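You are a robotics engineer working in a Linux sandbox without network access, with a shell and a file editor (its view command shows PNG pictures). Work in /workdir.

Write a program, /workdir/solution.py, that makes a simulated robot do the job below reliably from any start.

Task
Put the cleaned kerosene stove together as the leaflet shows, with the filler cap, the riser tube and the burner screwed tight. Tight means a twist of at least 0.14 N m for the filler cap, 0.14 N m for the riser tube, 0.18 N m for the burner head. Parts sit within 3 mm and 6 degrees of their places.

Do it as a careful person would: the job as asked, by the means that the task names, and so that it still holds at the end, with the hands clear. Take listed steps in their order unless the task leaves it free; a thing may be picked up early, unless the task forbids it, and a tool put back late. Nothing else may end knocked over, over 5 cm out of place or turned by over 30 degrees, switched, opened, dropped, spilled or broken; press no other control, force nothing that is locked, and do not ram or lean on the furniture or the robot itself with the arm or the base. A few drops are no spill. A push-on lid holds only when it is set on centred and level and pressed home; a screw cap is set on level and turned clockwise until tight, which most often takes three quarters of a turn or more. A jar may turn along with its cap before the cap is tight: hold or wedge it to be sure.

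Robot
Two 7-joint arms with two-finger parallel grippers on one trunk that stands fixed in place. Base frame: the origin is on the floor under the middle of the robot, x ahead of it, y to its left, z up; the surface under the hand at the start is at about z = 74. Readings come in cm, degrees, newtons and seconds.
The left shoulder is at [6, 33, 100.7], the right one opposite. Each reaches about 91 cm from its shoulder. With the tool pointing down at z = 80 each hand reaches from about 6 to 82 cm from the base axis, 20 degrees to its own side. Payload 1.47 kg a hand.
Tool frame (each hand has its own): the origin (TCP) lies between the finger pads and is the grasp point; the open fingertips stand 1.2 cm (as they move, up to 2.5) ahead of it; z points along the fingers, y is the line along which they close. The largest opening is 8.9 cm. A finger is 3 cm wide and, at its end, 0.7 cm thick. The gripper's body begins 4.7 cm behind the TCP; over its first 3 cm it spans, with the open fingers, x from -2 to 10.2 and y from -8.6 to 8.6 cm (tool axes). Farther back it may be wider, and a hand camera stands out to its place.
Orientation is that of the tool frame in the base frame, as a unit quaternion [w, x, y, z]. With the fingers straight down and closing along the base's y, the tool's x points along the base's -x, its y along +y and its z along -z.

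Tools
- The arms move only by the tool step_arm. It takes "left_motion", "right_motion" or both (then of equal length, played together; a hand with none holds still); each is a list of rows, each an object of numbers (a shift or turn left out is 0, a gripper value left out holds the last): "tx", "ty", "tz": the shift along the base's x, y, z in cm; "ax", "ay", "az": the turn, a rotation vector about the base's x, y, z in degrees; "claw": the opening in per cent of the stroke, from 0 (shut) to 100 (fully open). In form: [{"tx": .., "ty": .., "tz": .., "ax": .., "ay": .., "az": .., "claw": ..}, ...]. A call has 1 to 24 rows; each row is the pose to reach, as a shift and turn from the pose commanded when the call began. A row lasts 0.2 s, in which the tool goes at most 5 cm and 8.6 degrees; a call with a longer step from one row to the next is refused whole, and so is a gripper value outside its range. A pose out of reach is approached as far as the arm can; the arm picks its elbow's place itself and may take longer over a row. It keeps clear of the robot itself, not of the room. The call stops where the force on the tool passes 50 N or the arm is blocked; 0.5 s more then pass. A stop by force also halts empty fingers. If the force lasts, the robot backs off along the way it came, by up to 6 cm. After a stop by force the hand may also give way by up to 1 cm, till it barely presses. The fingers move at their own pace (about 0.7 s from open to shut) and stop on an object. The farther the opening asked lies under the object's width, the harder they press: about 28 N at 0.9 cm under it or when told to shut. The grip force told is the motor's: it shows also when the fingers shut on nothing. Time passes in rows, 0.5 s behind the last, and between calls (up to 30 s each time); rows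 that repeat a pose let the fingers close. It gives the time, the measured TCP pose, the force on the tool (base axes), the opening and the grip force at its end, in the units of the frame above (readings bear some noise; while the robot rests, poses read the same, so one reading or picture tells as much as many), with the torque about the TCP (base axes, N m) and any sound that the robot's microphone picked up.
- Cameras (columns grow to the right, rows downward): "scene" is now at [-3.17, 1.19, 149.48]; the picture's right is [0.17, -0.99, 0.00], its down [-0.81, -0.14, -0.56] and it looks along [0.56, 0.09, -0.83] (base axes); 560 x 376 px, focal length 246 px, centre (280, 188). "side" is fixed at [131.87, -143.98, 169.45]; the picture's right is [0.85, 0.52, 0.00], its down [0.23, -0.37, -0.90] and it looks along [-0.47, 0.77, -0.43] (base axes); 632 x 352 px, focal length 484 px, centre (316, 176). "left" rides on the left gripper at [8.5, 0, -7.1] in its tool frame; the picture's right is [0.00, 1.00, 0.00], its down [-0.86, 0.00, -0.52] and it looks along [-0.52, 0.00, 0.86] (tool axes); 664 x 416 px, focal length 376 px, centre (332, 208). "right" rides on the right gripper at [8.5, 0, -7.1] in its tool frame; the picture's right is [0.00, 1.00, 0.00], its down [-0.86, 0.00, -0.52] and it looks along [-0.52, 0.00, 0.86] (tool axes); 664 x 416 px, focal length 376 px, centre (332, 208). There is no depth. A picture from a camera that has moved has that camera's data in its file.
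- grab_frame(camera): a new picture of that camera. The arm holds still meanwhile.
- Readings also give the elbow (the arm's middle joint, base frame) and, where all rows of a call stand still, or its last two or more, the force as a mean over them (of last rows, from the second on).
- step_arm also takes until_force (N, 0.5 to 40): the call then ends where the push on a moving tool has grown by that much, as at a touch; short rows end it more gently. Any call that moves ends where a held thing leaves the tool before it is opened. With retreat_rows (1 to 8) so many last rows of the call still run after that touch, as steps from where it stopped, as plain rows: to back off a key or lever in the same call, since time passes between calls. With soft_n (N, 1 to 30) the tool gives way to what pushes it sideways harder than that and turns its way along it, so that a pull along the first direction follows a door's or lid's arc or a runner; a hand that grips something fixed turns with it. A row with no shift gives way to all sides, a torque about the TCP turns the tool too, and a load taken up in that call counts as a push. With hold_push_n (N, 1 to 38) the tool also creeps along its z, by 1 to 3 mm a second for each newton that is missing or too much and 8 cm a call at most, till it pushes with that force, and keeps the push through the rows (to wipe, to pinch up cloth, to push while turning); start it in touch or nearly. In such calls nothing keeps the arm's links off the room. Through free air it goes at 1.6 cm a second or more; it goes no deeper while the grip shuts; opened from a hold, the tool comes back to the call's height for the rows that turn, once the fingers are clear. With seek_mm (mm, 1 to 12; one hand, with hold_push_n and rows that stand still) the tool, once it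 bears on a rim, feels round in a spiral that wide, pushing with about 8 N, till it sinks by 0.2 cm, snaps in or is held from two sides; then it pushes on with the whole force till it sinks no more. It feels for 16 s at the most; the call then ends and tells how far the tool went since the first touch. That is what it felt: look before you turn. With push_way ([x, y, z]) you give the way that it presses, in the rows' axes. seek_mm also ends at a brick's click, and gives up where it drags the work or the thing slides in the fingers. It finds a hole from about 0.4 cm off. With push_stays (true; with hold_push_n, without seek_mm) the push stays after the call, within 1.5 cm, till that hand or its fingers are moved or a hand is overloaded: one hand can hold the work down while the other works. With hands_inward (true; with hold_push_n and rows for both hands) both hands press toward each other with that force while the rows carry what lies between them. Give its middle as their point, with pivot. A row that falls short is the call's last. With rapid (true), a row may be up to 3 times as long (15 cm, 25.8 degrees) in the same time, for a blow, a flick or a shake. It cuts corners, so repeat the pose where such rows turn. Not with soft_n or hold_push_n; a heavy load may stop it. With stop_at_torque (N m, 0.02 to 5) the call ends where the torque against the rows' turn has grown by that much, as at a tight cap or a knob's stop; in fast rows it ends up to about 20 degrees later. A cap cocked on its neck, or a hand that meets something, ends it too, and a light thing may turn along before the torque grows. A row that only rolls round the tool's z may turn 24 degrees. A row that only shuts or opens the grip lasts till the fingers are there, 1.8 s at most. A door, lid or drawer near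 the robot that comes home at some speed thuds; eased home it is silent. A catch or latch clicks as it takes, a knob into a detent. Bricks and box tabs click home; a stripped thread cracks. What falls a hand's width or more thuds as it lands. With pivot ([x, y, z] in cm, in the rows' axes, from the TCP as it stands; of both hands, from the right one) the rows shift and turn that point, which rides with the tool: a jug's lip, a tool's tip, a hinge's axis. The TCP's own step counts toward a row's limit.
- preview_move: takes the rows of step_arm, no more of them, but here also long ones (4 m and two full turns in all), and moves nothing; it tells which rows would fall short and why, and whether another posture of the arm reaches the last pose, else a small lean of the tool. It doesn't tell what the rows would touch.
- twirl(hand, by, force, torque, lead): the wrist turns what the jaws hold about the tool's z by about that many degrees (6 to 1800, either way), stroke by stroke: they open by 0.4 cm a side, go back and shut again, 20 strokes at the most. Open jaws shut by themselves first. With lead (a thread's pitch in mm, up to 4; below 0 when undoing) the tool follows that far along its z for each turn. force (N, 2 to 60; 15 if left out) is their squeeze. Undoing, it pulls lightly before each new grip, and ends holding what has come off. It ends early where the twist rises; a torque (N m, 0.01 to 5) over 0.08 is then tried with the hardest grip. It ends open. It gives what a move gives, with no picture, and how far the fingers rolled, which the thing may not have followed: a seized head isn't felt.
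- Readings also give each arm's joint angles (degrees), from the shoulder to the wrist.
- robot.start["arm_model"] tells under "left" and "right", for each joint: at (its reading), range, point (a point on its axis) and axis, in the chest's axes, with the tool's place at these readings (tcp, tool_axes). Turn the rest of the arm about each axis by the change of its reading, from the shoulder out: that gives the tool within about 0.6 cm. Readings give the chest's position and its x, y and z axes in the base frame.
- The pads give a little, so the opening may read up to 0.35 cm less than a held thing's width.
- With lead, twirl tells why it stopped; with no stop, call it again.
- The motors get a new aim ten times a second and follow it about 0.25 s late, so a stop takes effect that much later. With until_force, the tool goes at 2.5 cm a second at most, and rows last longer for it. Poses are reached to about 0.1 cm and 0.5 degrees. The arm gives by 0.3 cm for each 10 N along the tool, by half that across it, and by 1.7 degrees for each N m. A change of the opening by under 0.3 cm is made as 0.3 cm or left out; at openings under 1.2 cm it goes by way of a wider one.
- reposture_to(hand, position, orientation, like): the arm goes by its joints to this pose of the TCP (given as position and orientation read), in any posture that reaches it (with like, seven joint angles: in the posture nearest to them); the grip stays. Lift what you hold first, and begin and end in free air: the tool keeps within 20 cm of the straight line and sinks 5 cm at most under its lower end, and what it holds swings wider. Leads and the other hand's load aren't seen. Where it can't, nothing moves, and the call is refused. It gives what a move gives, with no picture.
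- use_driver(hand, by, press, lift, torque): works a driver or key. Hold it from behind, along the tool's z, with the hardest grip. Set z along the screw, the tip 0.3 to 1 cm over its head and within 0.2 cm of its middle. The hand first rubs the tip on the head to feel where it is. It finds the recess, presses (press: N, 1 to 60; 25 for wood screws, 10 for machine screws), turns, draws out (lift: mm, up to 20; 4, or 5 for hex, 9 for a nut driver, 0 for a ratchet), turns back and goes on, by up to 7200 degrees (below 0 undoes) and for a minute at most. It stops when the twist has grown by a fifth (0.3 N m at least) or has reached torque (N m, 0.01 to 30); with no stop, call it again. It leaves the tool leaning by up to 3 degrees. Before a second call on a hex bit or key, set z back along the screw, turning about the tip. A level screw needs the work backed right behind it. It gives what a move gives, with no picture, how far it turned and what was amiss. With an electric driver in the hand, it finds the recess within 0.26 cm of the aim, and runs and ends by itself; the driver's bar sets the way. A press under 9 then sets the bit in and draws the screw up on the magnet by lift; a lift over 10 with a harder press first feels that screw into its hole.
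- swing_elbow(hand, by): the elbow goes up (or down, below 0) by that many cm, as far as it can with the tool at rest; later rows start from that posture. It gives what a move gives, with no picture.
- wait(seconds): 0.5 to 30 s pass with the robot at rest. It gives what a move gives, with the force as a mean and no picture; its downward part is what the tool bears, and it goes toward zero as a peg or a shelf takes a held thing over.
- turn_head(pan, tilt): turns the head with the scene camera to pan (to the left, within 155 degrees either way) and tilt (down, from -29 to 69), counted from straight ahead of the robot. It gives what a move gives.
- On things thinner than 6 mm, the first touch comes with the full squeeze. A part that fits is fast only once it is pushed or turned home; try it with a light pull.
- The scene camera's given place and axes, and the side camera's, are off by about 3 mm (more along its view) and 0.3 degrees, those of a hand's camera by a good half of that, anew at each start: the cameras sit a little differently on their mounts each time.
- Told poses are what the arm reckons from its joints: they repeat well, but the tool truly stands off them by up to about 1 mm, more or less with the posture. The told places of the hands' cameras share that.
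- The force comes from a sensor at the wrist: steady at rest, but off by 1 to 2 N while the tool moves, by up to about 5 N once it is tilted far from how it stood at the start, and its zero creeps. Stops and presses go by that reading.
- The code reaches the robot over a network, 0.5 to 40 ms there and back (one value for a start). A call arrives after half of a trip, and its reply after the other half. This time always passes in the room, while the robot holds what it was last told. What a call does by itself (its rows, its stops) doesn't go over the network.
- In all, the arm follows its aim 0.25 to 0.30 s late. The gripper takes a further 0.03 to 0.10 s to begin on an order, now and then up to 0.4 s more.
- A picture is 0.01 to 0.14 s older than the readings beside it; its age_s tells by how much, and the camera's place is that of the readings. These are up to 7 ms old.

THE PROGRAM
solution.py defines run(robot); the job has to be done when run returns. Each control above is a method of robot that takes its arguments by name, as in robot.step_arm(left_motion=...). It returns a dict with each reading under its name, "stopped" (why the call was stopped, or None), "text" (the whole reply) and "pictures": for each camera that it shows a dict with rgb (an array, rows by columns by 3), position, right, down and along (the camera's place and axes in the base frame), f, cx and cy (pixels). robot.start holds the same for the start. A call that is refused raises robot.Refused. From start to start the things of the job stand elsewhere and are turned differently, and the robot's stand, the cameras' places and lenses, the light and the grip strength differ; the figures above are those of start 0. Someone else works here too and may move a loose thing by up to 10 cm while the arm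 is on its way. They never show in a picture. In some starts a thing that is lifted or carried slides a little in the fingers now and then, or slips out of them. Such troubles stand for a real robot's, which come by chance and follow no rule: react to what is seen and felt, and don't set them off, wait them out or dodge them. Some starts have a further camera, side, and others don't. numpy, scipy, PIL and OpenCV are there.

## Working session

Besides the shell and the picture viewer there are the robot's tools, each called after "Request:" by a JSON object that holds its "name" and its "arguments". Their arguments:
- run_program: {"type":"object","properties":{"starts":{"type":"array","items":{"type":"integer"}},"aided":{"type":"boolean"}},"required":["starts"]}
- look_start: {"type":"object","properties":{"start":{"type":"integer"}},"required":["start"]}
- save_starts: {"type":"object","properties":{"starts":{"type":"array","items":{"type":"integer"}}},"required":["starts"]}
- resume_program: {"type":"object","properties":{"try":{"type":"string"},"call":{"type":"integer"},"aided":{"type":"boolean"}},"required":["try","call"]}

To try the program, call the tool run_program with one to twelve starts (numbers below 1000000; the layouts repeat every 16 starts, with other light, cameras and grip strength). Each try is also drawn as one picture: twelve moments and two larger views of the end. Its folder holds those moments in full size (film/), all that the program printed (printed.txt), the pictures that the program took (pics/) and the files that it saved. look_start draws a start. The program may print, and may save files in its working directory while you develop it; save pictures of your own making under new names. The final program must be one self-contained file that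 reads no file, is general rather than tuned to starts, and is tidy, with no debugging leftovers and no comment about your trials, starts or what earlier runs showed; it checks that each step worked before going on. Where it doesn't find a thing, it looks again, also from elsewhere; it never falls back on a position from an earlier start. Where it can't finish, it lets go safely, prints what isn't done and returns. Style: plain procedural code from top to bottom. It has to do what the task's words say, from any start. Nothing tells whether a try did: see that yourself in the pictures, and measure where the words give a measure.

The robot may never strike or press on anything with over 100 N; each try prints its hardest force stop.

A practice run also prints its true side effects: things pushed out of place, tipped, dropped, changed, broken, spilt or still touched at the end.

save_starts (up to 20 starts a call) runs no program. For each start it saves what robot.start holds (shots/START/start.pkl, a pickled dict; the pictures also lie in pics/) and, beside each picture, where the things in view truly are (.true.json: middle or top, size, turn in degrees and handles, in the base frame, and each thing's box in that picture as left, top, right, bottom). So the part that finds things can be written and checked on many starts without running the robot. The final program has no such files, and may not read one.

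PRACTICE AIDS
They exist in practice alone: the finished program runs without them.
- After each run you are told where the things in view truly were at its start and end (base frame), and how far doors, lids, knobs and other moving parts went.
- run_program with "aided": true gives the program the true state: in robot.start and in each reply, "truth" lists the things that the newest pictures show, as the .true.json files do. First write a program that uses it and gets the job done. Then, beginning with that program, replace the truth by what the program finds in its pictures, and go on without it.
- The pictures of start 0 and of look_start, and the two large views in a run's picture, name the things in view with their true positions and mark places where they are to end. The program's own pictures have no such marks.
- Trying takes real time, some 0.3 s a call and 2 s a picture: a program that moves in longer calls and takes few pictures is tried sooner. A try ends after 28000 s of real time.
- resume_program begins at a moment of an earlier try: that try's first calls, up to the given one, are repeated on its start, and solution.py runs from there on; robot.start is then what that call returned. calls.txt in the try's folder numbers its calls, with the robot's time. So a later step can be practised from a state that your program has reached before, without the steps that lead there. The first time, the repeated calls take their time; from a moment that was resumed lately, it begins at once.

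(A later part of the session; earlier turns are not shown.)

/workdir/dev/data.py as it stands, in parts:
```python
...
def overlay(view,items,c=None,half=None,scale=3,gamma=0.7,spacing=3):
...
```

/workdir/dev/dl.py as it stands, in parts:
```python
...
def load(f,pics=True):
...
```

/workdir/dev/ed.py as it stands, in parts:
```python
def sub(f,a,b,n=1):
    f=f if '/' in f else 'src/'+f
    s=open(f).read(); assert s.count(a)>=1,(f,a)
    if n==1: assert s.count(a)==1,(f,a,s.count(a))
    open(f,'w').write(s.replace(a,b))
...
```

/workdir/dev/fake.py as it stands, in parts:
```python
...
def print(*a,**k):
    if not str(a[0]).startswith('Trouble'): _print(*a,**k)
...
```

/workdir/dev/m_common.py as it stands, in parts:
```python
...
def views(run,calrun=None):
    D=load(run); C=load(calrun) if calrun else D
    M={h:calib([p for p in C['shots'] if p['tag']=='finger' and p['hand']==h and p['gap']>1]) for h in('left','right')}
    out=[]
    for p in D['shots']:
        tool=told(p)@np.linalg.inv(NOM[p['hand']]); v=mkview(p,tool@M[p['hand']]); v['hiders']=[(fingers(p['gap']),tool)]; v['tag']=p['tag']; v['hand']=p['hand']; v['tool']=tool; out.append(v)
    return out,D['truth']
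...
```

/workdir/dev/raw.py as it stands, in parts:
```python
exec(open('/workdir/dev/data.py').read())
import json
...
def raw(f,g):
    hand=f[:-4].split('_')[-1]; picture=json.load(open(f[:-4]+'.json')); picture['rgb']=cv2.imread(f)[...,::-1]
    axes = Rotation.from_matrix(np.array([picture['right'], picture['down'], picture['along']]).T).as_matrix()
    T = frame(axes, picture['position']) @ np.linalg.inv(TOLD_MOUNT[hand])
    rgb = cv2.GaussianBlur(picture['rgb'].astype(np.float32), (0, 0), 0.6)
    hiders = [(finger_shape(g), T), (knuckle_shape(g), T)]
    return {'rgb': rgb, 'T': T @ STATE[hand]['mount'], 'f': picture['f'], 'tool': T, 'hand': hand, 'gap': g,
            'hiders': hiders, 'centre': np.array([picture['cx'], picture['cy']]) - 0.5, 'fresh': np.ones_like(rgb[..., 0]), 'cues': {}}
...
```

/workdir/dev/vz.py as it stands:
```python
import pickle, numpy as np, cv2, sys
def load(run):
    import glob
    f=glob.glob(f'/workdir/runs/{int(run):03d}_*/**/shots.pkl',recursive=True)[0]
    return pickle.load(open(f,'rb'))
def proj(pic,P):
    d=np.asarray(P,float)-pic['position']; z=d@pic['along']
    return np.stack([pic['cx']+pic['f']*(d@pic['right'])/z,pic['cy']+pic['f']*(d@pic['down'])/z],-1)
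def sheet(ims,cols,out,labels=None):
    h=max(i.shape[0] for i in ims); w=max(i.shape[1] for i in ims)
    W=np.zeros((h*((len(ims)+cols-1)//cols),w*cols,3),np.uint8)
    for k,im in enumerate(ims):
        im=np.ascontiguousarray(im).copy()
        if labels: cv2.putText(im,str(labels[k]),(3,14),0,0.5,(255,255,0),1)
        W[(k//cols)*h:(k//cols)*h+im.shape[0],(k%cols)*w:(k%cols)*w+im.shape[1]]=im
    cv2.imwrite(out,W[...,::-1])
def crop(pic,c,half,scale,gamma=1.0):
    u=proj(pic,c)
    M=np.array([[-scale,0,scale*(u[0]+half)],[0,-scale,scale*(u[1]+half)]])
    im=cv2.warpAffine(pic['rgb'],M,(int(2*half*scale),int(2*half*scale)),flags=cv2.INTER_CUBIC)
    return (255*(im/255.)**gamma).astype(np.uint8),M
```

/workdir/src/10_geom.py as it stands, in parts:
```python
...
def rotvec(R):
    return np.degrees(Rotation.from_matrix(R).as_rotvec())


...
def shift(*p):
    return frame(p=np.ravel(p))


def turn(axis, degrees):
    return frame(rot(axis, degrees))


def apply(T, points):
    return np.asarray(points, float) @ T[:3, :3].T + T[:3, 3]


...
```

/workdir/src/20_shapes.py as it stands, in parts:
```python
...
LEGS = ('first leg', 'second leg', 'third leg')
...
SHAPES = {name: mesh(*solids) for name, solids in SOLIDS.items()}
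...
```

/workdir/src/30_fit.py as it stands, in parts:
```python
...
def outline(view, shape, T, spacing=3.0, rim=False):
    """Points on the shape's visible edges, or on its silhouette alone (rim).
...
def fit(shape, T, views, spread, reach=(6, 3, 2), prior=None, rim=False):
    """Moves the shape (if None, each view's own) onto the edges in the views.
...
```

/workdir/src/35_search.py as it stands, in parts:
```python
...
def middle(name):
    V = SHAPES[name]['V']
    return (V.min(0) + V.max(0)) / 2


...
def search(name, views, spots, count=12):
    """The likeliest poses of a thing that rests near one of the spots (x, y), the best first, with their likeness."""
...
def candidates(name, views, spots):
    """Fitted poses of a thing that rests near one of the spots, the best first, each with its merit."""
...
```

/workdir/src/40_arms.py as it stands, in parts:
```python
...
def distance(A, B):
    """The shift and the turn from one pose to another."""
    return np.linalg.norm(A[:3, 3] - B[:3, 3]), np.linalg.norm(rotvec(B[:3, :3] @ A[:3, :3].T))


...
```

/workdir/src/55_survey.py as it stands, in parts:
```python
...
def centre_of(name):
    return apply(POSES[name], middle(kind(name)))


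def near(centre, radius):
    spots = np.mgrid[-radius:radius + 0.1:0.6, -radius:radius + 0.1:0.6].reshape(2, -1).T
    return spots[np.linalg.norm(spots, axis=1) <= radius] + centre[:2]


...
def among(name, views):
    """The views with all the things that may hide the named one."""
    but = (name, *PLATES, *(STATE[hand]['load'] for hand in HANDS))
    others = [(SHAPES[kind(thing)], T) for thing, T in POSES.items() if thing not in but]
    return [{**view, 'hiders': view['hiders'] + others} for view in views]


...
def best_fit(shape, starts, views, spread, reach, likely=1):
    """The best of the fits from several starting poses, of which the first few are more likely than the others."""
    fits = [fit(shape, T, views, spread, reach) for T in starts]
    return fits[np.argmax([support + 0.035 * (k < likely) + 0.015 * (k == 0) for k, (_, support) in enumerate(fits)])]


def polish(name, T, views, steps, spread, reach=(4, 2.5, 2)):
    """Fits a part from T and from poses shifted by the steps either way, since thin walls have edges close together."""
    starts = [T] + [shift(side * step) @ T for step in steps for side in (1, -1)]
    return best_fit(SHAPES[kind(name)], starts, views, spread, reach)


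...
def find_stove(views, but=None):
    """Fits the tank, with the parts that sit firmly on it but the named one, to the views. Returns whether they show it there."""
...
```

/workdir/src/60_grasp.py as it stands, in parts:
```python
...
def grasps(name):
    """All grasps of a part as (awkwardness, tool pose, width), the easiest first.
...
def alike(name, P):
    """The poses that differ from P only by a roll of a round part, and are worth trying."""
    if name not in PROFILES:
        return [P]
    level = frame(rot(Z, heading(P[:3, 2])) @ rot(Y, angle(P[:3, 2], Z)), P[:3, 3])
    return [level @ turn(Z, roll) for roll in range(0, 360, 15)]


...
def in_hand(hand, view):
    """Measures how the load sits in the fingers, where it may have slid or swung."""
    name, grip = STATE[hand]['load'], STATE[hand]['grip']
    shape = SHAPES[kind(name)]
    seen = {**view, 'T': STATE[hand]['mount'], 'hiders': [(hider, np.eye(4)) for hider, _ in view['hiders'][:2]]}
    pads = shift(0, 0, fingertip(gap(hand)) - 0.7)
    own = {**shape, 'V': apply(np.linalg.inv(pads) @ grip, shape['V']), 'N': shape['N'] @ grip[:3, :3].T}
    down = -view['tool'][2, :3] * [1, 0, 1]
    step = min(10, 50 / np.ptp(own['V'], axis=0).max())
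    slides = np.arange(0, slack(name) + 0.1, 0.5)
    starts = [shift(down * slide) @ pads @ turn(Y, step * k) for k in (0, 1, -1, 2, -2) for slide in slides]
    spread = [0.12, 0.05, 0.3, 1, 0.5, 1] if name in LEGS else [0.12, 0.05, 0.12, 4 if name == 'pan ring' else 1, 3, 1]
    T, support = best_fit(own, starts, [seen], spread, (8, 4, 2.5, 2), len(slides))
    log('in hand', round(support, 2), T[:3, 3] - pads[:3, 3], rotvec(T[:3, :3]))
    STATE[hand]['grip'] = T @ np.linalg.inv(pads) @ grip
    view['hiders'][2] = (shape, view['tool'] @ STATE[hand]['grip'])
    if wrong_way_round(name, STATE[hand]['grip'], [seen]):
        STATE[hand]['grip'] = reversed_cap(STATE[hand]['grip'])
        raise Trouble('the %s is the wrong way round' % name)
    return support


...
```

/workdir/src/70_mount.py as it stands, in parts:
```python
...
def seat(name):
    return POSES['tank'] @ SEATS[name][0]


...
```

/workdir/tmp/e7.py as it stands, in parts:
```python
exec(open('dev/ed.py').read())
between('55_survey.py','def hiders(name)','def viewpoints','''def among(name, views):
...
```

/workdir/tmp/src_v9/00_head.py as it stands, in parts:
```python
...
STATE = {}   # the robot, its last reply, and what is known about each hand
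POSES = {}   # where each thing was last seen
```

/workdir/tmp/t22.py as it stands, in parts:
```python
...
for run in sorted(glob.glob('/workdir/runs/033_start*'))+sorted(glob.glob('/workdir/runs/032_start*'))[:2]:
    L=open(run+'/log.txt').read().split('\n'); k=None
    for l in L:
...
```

View /workdir/tmp/a.png

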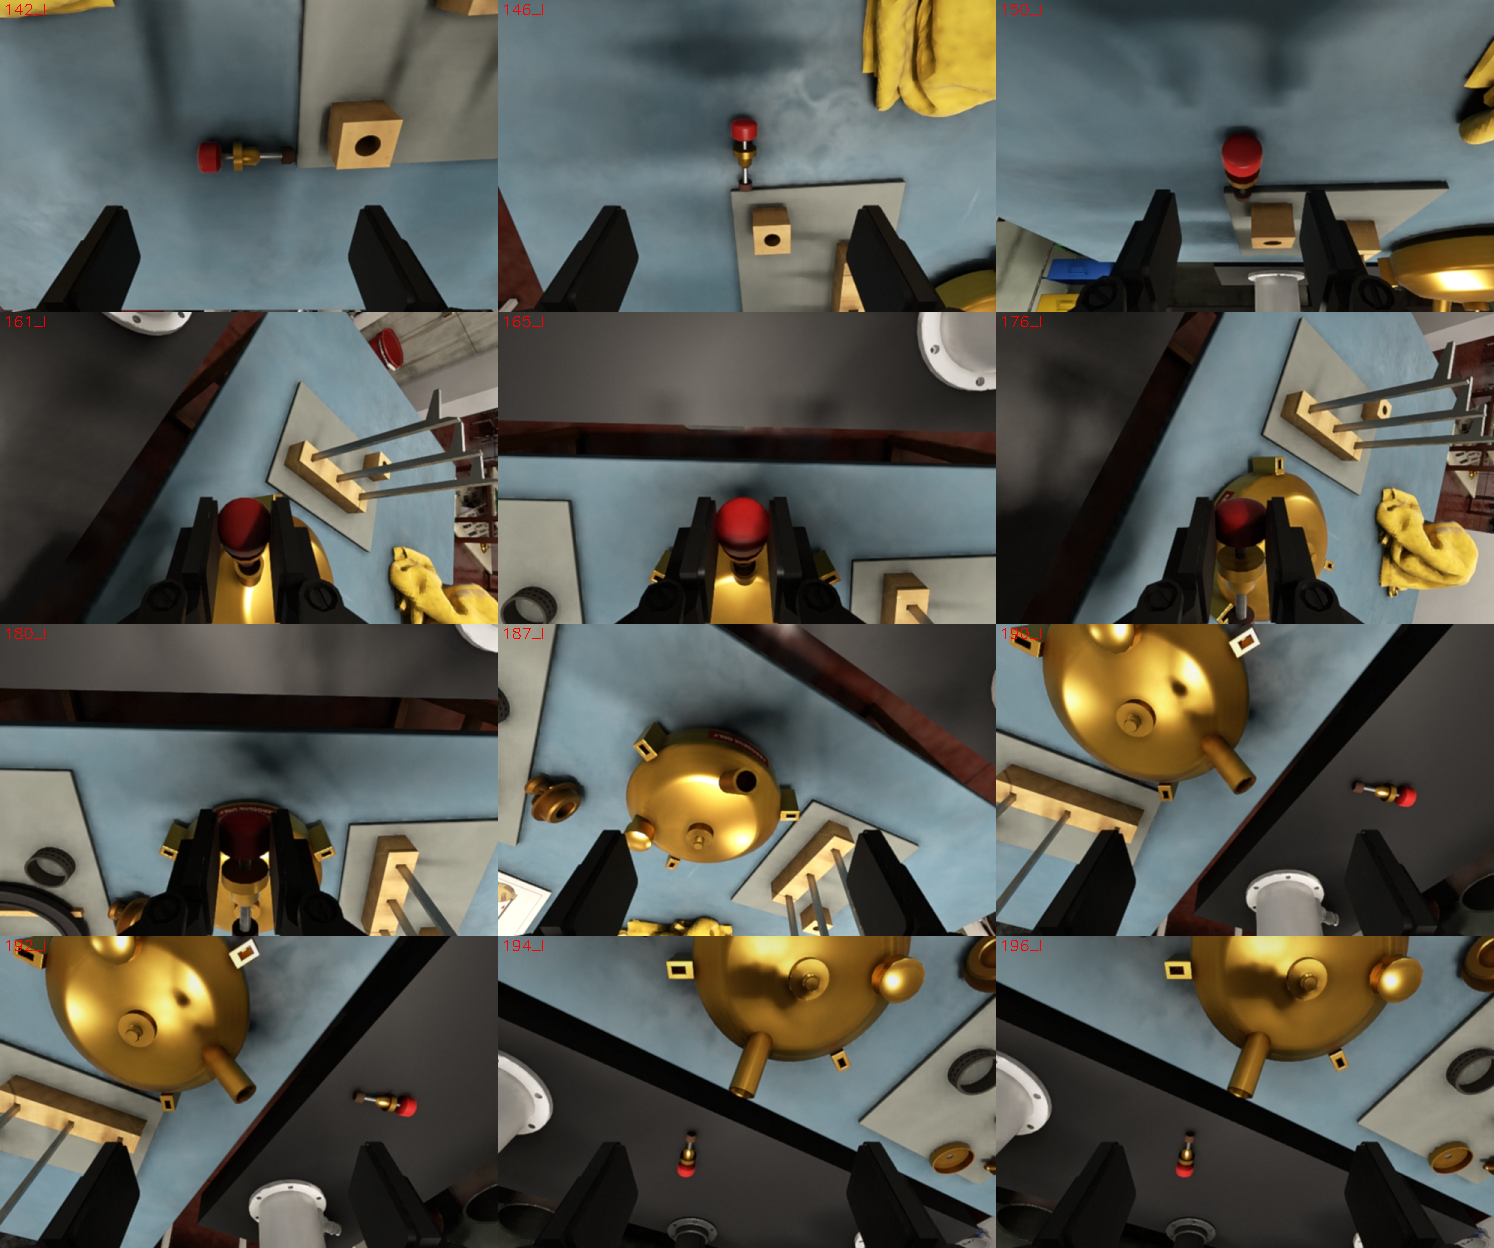

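```bash
cd /workdir; cat > tmp/t36.py <<'P'
exec(open('/workdir/dev/raw.py').read())
def log(*a): print(*a)
s,P,*_=pickle.load(open('runs/037_start171/cp_done_filler_cap.pkl','rb')); POSES.update(P); STATE.update(s)
name='pump plunger'; R='runs/036_start171/pics/'
V=[raw(R+f+'_left.png',8.89) for f in ('142','146')]
T,m=candidates(name,V,near(centre_of(name),1.8))[0]; T=polish(name, T, among(name, V), 0.3 * np.eye(3), [0.3] * 3 + [3] * 3)[0]; print(m,apply(T,middle(name)))
v=raw(R+'150_left.png',5.4)
best=min(((distance(Q@G@shift(0,0,-5),v['tool']),Q,G,a) for a,G,w in grasps(name) for Q in alike(name,T)),key=lambda b:b[0][0]+b[0][1]/5); print(best[0],best[3]); _,Q,G,_=best
T2,sup=polish(name,Q,among(name,[v]),0.25*v['T'][:3,:2].T,[0.15,0.15,0.15,0.7,0.7,0.01],(7,4,2.5,2)); print('last',sup,T2[:3,3]-Q[:3,3])
ims=[overlay(v,[(SHAPES[name],T2)],scale=360,half=90)]
STATE['left'].update(load=name,grip=np.linalg.inv(G)); gap=lambda h:2.36
V=[]
for f in ('161','165','176','180'):
    v=raw(R+f+'_left.png',2.36); v['hiders'].append((SHAPES[name],v['tool']@STATE['left']['grip'])); in_hand('left',v); V.append(v)
    if len(V)%2==0: find_stove(V[-2:])
    print('  load from seat',(np.linalg.inv(seat(name))@v['tool']@STATE['left']['grip'])[:3,2:].T)
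for v in V:
    ims.append(overlay({**v,'hiders':v['hiders'][:2]},[v['hiders'][2]],c=(328,335),scale=360,half=90))
ims.append(0*ims[0])
ims2=[overlay(v,[(SHAPES['tank'],POSES['tank'])],c=(328,290),scale=540,half=np.array([200,130])) for v in V]
a=np.vstack([np.hstack(ims[:3]),np.hstack(ims[3:]),np.hstack(ims2[:2]),np.hstack(ims2[2:])])
cv2.imwrite('tmp/a.png',a[...,::-1])
P
export OMP_NUM_THREADS=1; python3 tmp/t36.py; sed -n 112,160p runs/036_start171/calls.txt | tr '\n' ';'
```

```text
0.6025368674047208 [57.77 41.08 75.19]
(np.float64(0.0946438432150883), np.float64(0.062139591911492195)) 60
last 0.6523389910003332 [-0.12  0.01 -0.05]
in hand 0.58 [-0.25 -0.01  0.21] [-0.09  1.32 -0.17]
  load from seat [[-0.01  0.02  1.  ]
 [ 0.07 -0.16  6.12]]
in hand 0.63 [-0.34 -0.    0.34] [ 0.02 13.78 -0.01]
  seen tank 0.62 [35.1  11.3  79.35] tilt 0.0 -178.7
  load from seat [[-0.24  0.    0.97]
 [ 1.88  0.03  6.65]]
in hand 0.27 [-0.46 -0.    0.62] [ 0.   -0.89  0.  ]
  load from seat [[ 0.   -0.02  1.  ]
 [ 0.05  0.02  5.85]]
in hand 0.24 [ 0.02 -0.   -0.03] [0.02 0.12 0.01]
  seen tank 0.54 [36.18 11.3  79.34] tilt 0.0 -179.2
  load from seat [[0.02 0.01 1.  ]
 [0.73 0.1  6.57]]
112 238.1 s reposture_to;113 238.1 s grab_frame;114 243.2 s reposture_to;115 246.1 s reposture_to;116 248.2 s step_arm;117 248.3 s grab_frame;118 250.7 s step_arm;119 253.1 s reposture_to;120 254.8 s step_arm;121 254.9 s grab_frame;122 265.3 s reposture_to;123 266.7 s step_arm;124 266.7 s grab_frame;125 267.8 s step_arm;126 269.9 s step_arm;127 271.3 s step_arm;128 272.8 s step_arm;129 282.6 s step_arm;130 283.9 s reposture_to;131 286.8 s reposture_to;132 288.4 s reposture_to;133 290.5 s step_arm;134 290.6 s grab_frame;135 292.9 s step_arm;136 294.4 s reposture_to;137 295.8 s step_arm;138 295.8 s grab_frame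;139 297.6 s reposture_to;140 298.9 s step_arm;141 299.9 s step_arm;142 303.6 s step_arm;143 305.3 s step_arm;144 306.9 s step_arm;145 309.1 s step_arm;146 310.5 s reposture_to;147 311.9 s step_arm;148 311.9 s grab_frame;149 314.2 s reposture_to;150 315.6 s step_arm;151 315.6 s grab_frame;152 317.1 s step_arm;153 322.3 s step_arm;154 323.4 s step_arm;155 324.8 s step_arm;156 326.8 s reposture_to;157 328.3 s step_arm;158 328.4 s grab_frame;159 330.9 s reposture_to;160 330.9 s grab_frame;
```

View /workdir/tmp/a.png

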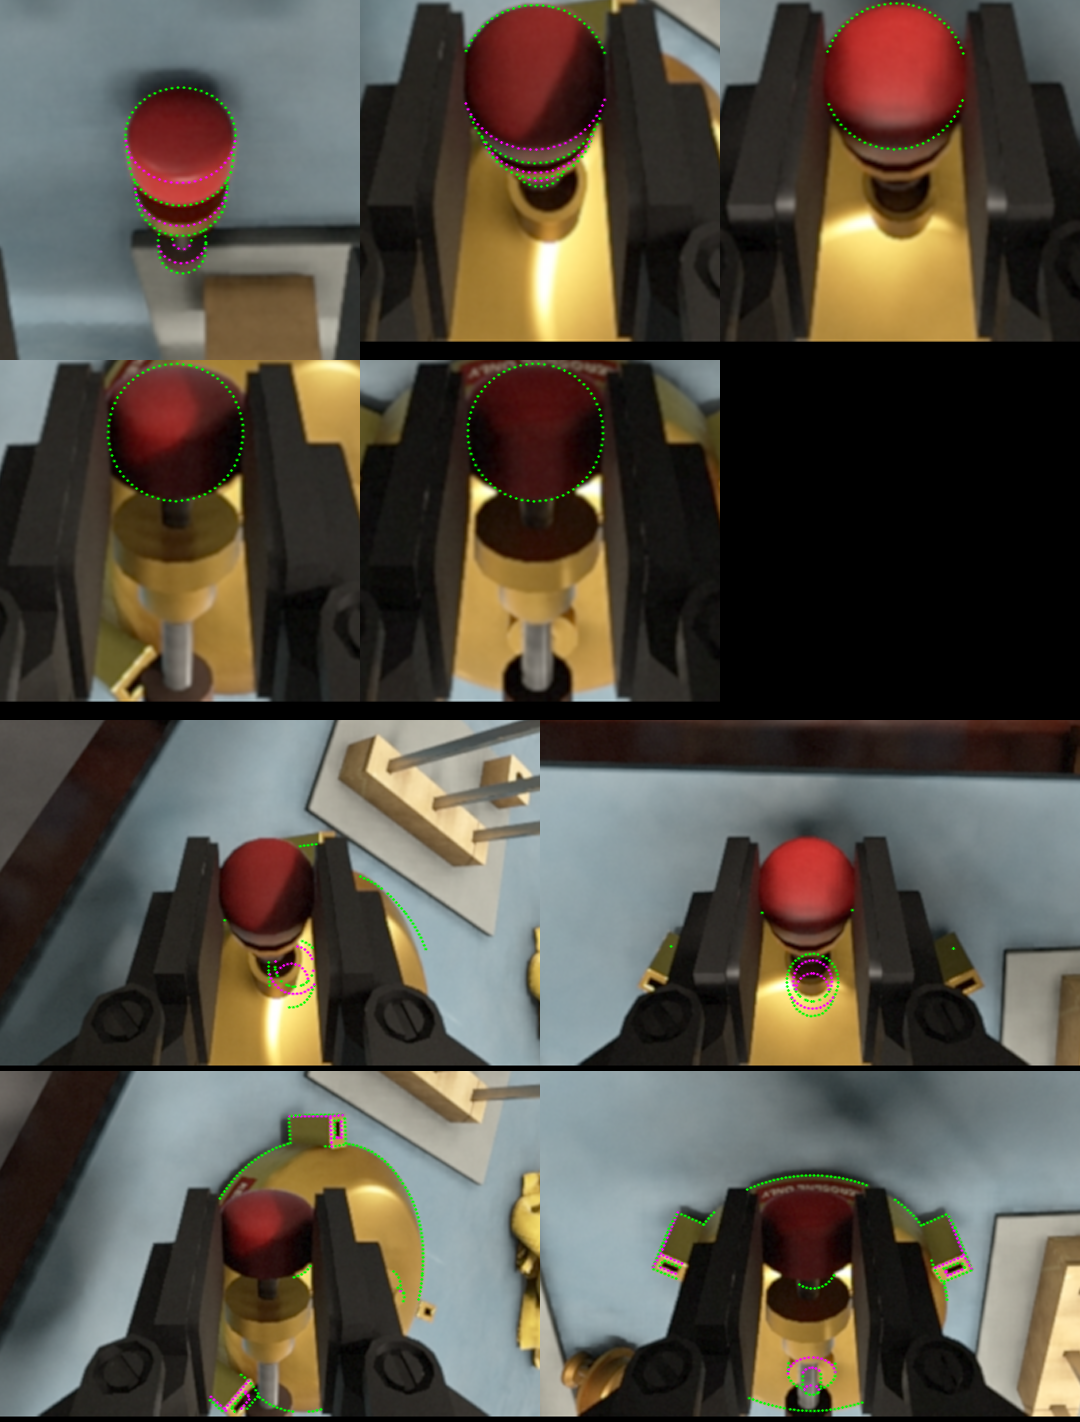

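```bash
cd /workdir; rm -rf tmp/src_v11; cp -r src tmp/src_v11; python3 - <<'P'
exec(open('dev/ed.py').read())
sub('src/55_survey.py','''    """The best of the fits from several starting poses, of which the first few are more likely than the others."""
    fits = [fit(shape, T, views, spread, reach) for T in starts]
    return fits[np.argmax([support + 0.035 * (k < likely) + 0.015 * (k == 0) for k, (_, support) in enumerate(fits)])]
''','''    """The best of the fits from several starting poses, of which the first few are more likely than the others.

    A fit counts by how many edges it finds beyond chance, so that it gains nothing by hiding some.
    """
    fits = [fit(shape, T, views, spread, reach) for T in starts]
    shown = np.array([sum(len(outline(view, shape, T)[0]) for view in views) + 1 for T, _ in fits])
    evidence = np.array([support - 0.2 for _, support in fits]) * shown / np.median(shown)
    return fits[np.argmax([merit + 0.035 * (k < likely) + 0.015 * (k == 0) for k, merit in enumerate(evidence)])]
''')
sub('src/60_grasp.py','''    starts = [shift(down * slide) @ pads @ turn(Y, step * k) for k in (0, 1, -1, 2, -2) for slide in slides]
    spread = [0.12, 0.05, 0.3, 1, 0.5, 1] if name in LEGS else [0.12, 0.05, 0.12, 4 if name == 'pan ring' else 1, 3, 1]
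    T, support = best_fit(own, starts, [seen], spread, (8, 4, 2.5, 2), len(slides))
''','''    spread = [0.12, 0.05, 0.3, 1, 0.5, 1] if name in LEGS else [0.12, 0.05, 0.12, 4 if name == 'pan ring' else 1, 3, 1]
    for most in (2, 9):
        starts = [shift(down * slide) @ pads @ turn(Y, step * k) for k in sorted(range(-most, most + 1), key=abs) for slide in slides]
        T, support = best_fit(own, starts, [seen], spread, (8, 4, 2.5, 2), len(slides))
        if support > 0.35:
            break
''')
P
export OMP_NUM_THREADS=1; python3 tmp/t36.py; ls -d runs/03[0-7]_start*/cp_surveyed.pkl | wc -l; du -sh runs
```

```text
0.6025368674047208 [57.77 41.08 75.19]
(np.float64(0.0946438432150883), np.float64(0.062139591911492195)) 60
last 0.6523389910003332 [-0.12  0.01 -0.05]
in hand 0.58 [-0.25 -0.01  0.21] [-0.09  1.32 -0.17]
  load from seat [[-0.01  0.02  1.  ]
 [ 0.07 -0.16  6.12]]
in hand 0.54 [0.03 0.   0.08] [-0.1  -5.68 -0.16]
  seen tank 0.7 [35.1  11.3  79.35] tilt 0.0 -178.7
  load from seat [[ 0.1   0.01  1.  ]
 [-0.5   0.01  6.78]]
in hand 0.25 [ 0.02  0.01 -0.02] [-0.44 43.02 -0.35]
  load from seat [[-0.13  0.38  0.92]
 [ 0.91 -2.69  7.92]]
in hand 0.27 [-0.06 -0.    0.01] [ 0.5  -3.9   0.25]
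  seen tank 0.52 [36.18 11.29 79.34] tilt 0.0 -179.2
  load from seat [[-0.33  0.01  0.94]
 [ 3.13  0.08  8.32]]
33
7.5G	runs
```

View /workdir/tmp/a.png

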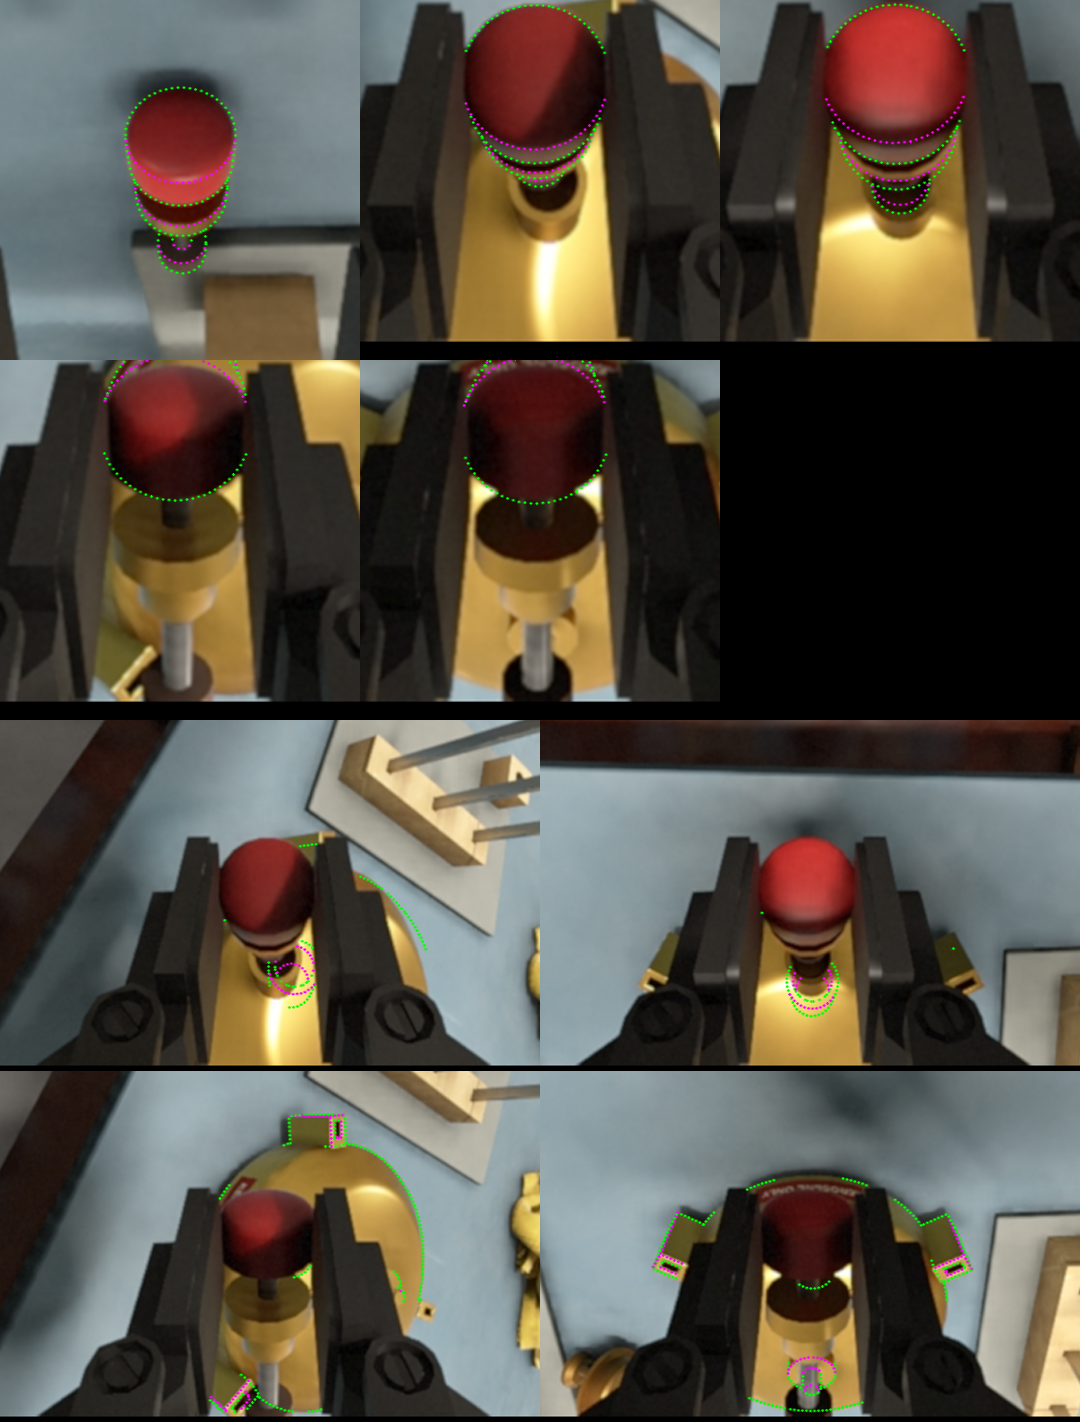

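```bash
cd /workdir; python3 - <<'P'
s=open('tmp/t36.py').read()
s=s.replace("STATE['left'].update(load","""_bf=best_fit
def best_fit(shape, starts, views, spread, reach, likely=1):
    if len(views)==1:
        for S in starts[:15]:
            T,sup=fit(shape,S,views,spread,reach); print('     ',S[:3,3],rotvec(S[:3,:3])[1].round(1),'->',T[:3,3],rotvec(T[:3,:3])[1].round(1),round(sup,2),len(outline(views[0],shape,T)[0]))
    return _bf(shape, starts, views, spread, reach, likely)
STATE['left'].update(load""").replace("('161','165','176','180')","('161','165')").split('for v in V:')[0]
open('tmp/t37.py','w').write(s)
P
export OMP_NUM_THREADS=1; python3 tmp/t37.py
```

```text
0.6025368674047208 [57.77 41.08 75.19]
(np.float64(0.0946438432150883), np.float64(0.062139591911492195)) 60
last 0.6523389910003332 [-0.12  0.01 -0.05]
      [0.  0.  1.8] 0.0 -> [-0.12 -0.    1.86] 1.6 0.54 155
      [-0.28  0.    2.08] 0.0 -> [-0.25 -0.01  2.  ] 1.3 0.58 155
      [-0.55  0.    2.37] 0.0 -> [-0.42 -0.01  2.18] 0.7 0.4 160
      [0.  0.  1.8] -7.1 -> [-0.    0.02  1.72] -5.0 0.36 185
      [-0.28  0.    2.08] -7.1 -> [-0.26 -0.    2.08] -4.3 0.49 178
      [-0.55  0.    2.37] -7.1 -> [-0.41 -0.    2.25] -4.7 0.36 177
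      [0.  0.  1.8] 7.1 -> [-0.09  0.    1.78] 4.7 0.57 134
      [-0.28  0.    2.08] 7.1 -> [-0.23 -0.    1.95] 4.0 0.54 140
      [-0.55  0.    2.37] 7.1 -> [-0.42 -0.01  2.18] 2.5 0.36 148
      [0.  0.  1.8] -14.2 -> [0.04 0.02 1.77] -11.8 0.29 198
      [-0.28  0.    2.08] -14.2 -> [-0.2   0.    2.13] -13.3 0.33 200
      [-0.55  0.    2.37] -14.2 -> [-0.4  -0.01  2.33] -13.7 0.27 202
      [0.  0.  1.8] 14.2 -> [-0.04  0.    1.68] 15.1 0.53 64
      [-0.28  0.    2.08] 14.2 -> [-0.28 -0.    2.02] 14.7 0.55 63
      [-0.55  0.    2.37] 14.2 -> [-0.53 -0.01  2.37] 14.1 0.59 61
in hand 0.58 [-0.25 -0.01  0.21] [-0.09  1.32 -0.17]
  load from seat [[-0.01  0.02  1.  ]
 [ 0.07 -0.16  6.12]]
      [0.  0.  1.8] 0.0 -> [0.02 0.   1.76] 0.9 0.52 151
      [-0.16  0.    2.27] 0.0 -> [-0.18  0.    2.01] 0.7 0.36 153
      [-0.32  0.    2.74] 0.0 -> [-0.53 -0.01  2.57] -1.2 0.34 172
      [0.  0.  1.8] -7.2 -> [0.03 0.   1.88] -5.7 0.54 175
      [-0.16  0.    2.27] -7.2 -> [-0.26 -0.01  2.33] -7.1 0.35 183
      [-0.32  0.    2.74] -7.2 -> [-0.52 -0.02  2.6 ] -3.4 0.4 179
      [0.  0.  1.8] 7.2 -> [0.04 0.   1.69] 2.9 0.57 139
      [-0.16  0.    2.27] 7.2 -> [-0.33 -0.    2.14] 9.6 0.59 81
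      [-0.32  0.    2.74] 7.2 -> [-0.37  0.01  2.7 ] 10.6 0.17 99
      [0.  0.  1.8] -14.4 -> [0.12 0.02 1.94] -13.7 0.35 203
      [-0.16  0.    2.27] -14.4 -> [-0.1  -0.    2.15] -11.8 0.34 194
      [-0.32  0.    2.74] -14.4 -> [-0.44 -0.02  2.73] -14.0 0.35 213
      [0.  0.  1.8] 14.4 -> [-0.05  0.01  1.71] 14.4 0.5 62
      [-0.16  0.    2.27] 14.4 -> [-0.34 -0.    2.13] 13.8 0.63 61
      [-0.32  0.    2.74] 14.4 -> [-0.39  0.02  2.68] 14.2 0.16 68
in hand 0.54 [0.03 0.   0.08] [-0.1  -5.68 -0.16]
  seen tank 0.7 [35.1  11.3  79.35] tilt 0.0 -178.7
  load from seat [[ 0.1   0.01  1.  ]
 [-0.5   0.01  6.78]]
```

```bash
cd /workdir; cat > tmp/t38.py <<'P'
exec(open('/workdir/dev/data.py').read())
import re
for run in sorted(glob.glob('/workdir/runs/0[23]*_start*')):
    try: L=open(run+'/log.txt').read()
    except: continue
    m=re.search(r'done filler cap(.*?)(put pump plunger|$)',L,re.S)
    if not m: continue
    t=m[1]; looks=re.findall(r'(\d+) look \w+\nin hand (.*)',t)
    if not looks: continue
    try: v,poses,load=pickle.load(open(f'{run}/v{int(looks[0][0]):03d}.pkl','rb'))
    except Exception as e: continue
    g=np.linalg.inv(v['tool'])@poses['pump plunger']; lean=np.degrees(np.arctan2(g[0,2],-g[2,2]))
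    if abs(lean)>10: print(run[-12:],round(lean),[re.sub(' +',' ',l[1]) for l in looks][:2],re.findall(r'lowered (\S+)',t))
P
python3 tmp/t38.py
```

```text
/023_start16 39 ['0.86 [-0.03 -0. 0.06] [-0.01 0.62 -0.01]', '0.89 [-0.02 0. 0.02] [-0. 0.09 -0.01]'] ['-0.13']
/023_start25 -76 ['0.66 [ 0.04 -0. -0.03] [ 0.17 0.49 -0.6 ]', '0.68 [0. 0. 0.] [ 0. 0.18 -0.04]'] ['0.16']
/023_start27 60 ['0.57 [-0.06 -0. -0.02] [-0.1 -0.14 -0.14]', '0.54 [-0. 0. -0.01] [0.12 0.79 0.21]'] ['-0.12']
/023_start31 39 ['0.8 [-0.19 0.01 0.18] [0.02 1.22 0.01]', '0.84 [ 0.04 0. -0.04] [ 0. -0.47 0. ]'] ['-0.16']
/025_start17 20 ['0.66 [-0.06 -0. 0.09] [ 0.1 -0.1 0.03]', '0.62 [-0.03 -0. 0.02] [ 0.02 0.13 -0.02]'] ['-0.13']
/025_start20 -40 ['0.68 [-0.01 -0. 0.01] [-0.42 -0.12 0.35]', '0.64 [ 0. -0.01 -0. ] [-0.04 -0.15 0.03]'] ['-0.1']
/025_start22 -20 ['0.66 [0.02 0. 0.01] [-0.1 0.22 0.04]', '0.63 [-0.01 -0. 0.03] [-0.06 -0.33 0.02]'] ['-0.24']
/025_start30 -19 ['0.6 [ 0.08 -0. 0.02] [ 0.73 -0.76 -0.25]', '0.66 [ 0.01 0.01 -0.02] [ 0.19 0.29 -0.08]'] ['-0.09']
/025_start35 -60 ['0.64 [-0.03 -0. 0.04] [ 0.14 -0.05 -0.23]', '0.62 [-0.05 -0. 0.04] [0.02 0.32 0.17]'] ['-0.05']
/025_start41 -76 ['0.66 [ 0.02 0. -0. ] [-0.04 0.74 0.18]', '0.67 [-0. -0. 0.] [0.01 0.1 0.01]'] ['0.27']
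/025_start47 39 ['0.84 [-0.04 0. 0.05] [ 0.01 0.74 -0.01]', '0.83 [-0.01 0. 0.01] [0.02 0.17 0.01]'] ['-0.09']
/027_start49 23 ['0.56 [-0.06 -0. 0.06] [-0.01 0.05 -0.13]', '0.6 [-0.02 -0.01 0.09] [ 0.03 -1.03 -0.04]'] ['-0.11', '-0.08', '-0.02', '-0.14', '-0.09', '-0.01', '0.11', '-0.13']
/027_start50 -19 ['0.61 [-0.01 -0. 0.01] [-0.72 -0.72 0.27]', '0.67 [ 0.01 -0. -0.02] [-0.07 0.2 -0.01]'] ['-0.17']
/027_start52 17 ['0.61 [-0.02 0. 0.02] [-0.04 -0.42 0.03]', '0.71 [-0.02 0.01 0.03] [-0.37 -1.32 0.29]'] ['-0.12', '0.02', '-0.09', '-0.21', '-0.12']
/027_start55 24 ['0.83 [-0.05 0.02 0.11] [0.07 0.61 0.02]', '0.64 [0.02 0. 0.06] [-0.02 0.98 0.06]'] ['-0.06']
/027_start56 -20 ['0.63 [-0.05 0. 0.01] [-0.2 -0.4 0.07]', '0.67 [-0.02 0. 0.02] [-0.02 0.19 -0. ]'] ['-0.13']
031_start112 39 ['0.87 [-0.02 0.01 0.08] [0.04 0.41 0.02]', '0.86 [-0.01 -0. 0.02] [0. 0.24 0. ]'] ['-0.1']
031_start115 -59 ['0.65 [ 0.21 -0. 0.09] [ 0.08 -1.09 -0.1 ]', '0.63 [ 0.01 -0. -0.01] [ 0.2 0.34 -0.42]'] []
031_start116 -39 ['0.66 [-0.01 -0. 0.02] [ 0.13 -0.48 -0.1 ]', '0.64 [ 0.01 -0.01 -0.02] [ 0. -0.12 -0. ]'] ['-0.18']
031_start118 -20 ['0.58 [-0.01 0. 0. ] [-0.07 0.46 0.02]', '0.58 [ 0.02 0. -0.02] [ 0.01 -0.13 0. ]'] ['-0.17']
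031_start121 -74 ['0.64 [0.17 0.01 0.02] [ 0.01 -1.14 -0.06]', '0.62 [-0. -0. 0.01] [0.05 0.14 0.01]'] ['0.3']
031_start122 20 ['0.71 [-0.01 0. 0.04] [0.4 0.02 0.14]', '0.67 [-0.01 -0. 0.01] [0.09 0.05 0.01]'] ['-0.05']
031_start126 -20 ['0.53 [-0.02 -0. 0.02] [ 0.27 -0.24 -0.11]', '0.65 [ 0. -0. -0.01] [ 0.04 0.23 -0.04]'] ['-0.04']
032_start129 -79 ['0.63 [-0.06 -0. 0.14] [ 0.06 4.31 -0.29]', '0.62 [-0.01 0. 0.02] [-0.01 0.31 -0.06]'] ['-0.01']
032_start130 -20 ['0.59 [-0.05 -0. 0.05] [-0.2 -0.13 0.09]', '0.67 [-0. 0. -0.01] [ 0.02 0.29 -0.01]'] ['0.25']
032_start133 -20 ['0.66 [0.06 0. 0.04] [-0.47 -0.05 0.18]', '0.61 [0.01 0. 0.01] [-0.05 -0.39 0.02]'] ['3.84', '-0.17']
032_start135 -37 ['0.67 [ 0.11 -0. 0.16] [ 0.08 -2.64 -0.06]', '0.62 [-0.01 0. 0.02] [ 0.07 -0.33 -0.07]'] ['-0.2']
032_start139 59 ['0.57 [-0.05 0. 0.04] [0.07 0.57 0.11]', '0.58 [-0. -0.01 -0.05] [0.05 3.05 0.1 ]'] ['0.15']
032_start143 61 ['0.64 [ 0.09 -0. 0.18] [ 0.12 -1.23 0.2 ]', '0.91 [-0.03 -0. 0.02] [-0. 0.34 0. ]'] ['-0.1']
033_start147 -40 ['0.62 [-0.03 0.01 0.07] [-0.44 -0.37 0.34]', '0.6 [-0.01 -0.01 0.02] [-0.13 0.17 0.16]'] ['-0.09']
037_start171 72 ['0.57 [-0.44 -0.01 0.16] [0.08 2.99 0.1 ]', '0.66 [ 0.01 0. -0.02] [0.01 0.2 0.01]'] ['-0.14']
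037_start174 -20 ['0.57 [-0.02 0. 0.02] [-0.47 -0.21 0.17]', '0.65 [ 0.01 -0. -0.02] [-0.01 0.23 0.01]'] ['-0.13']
```

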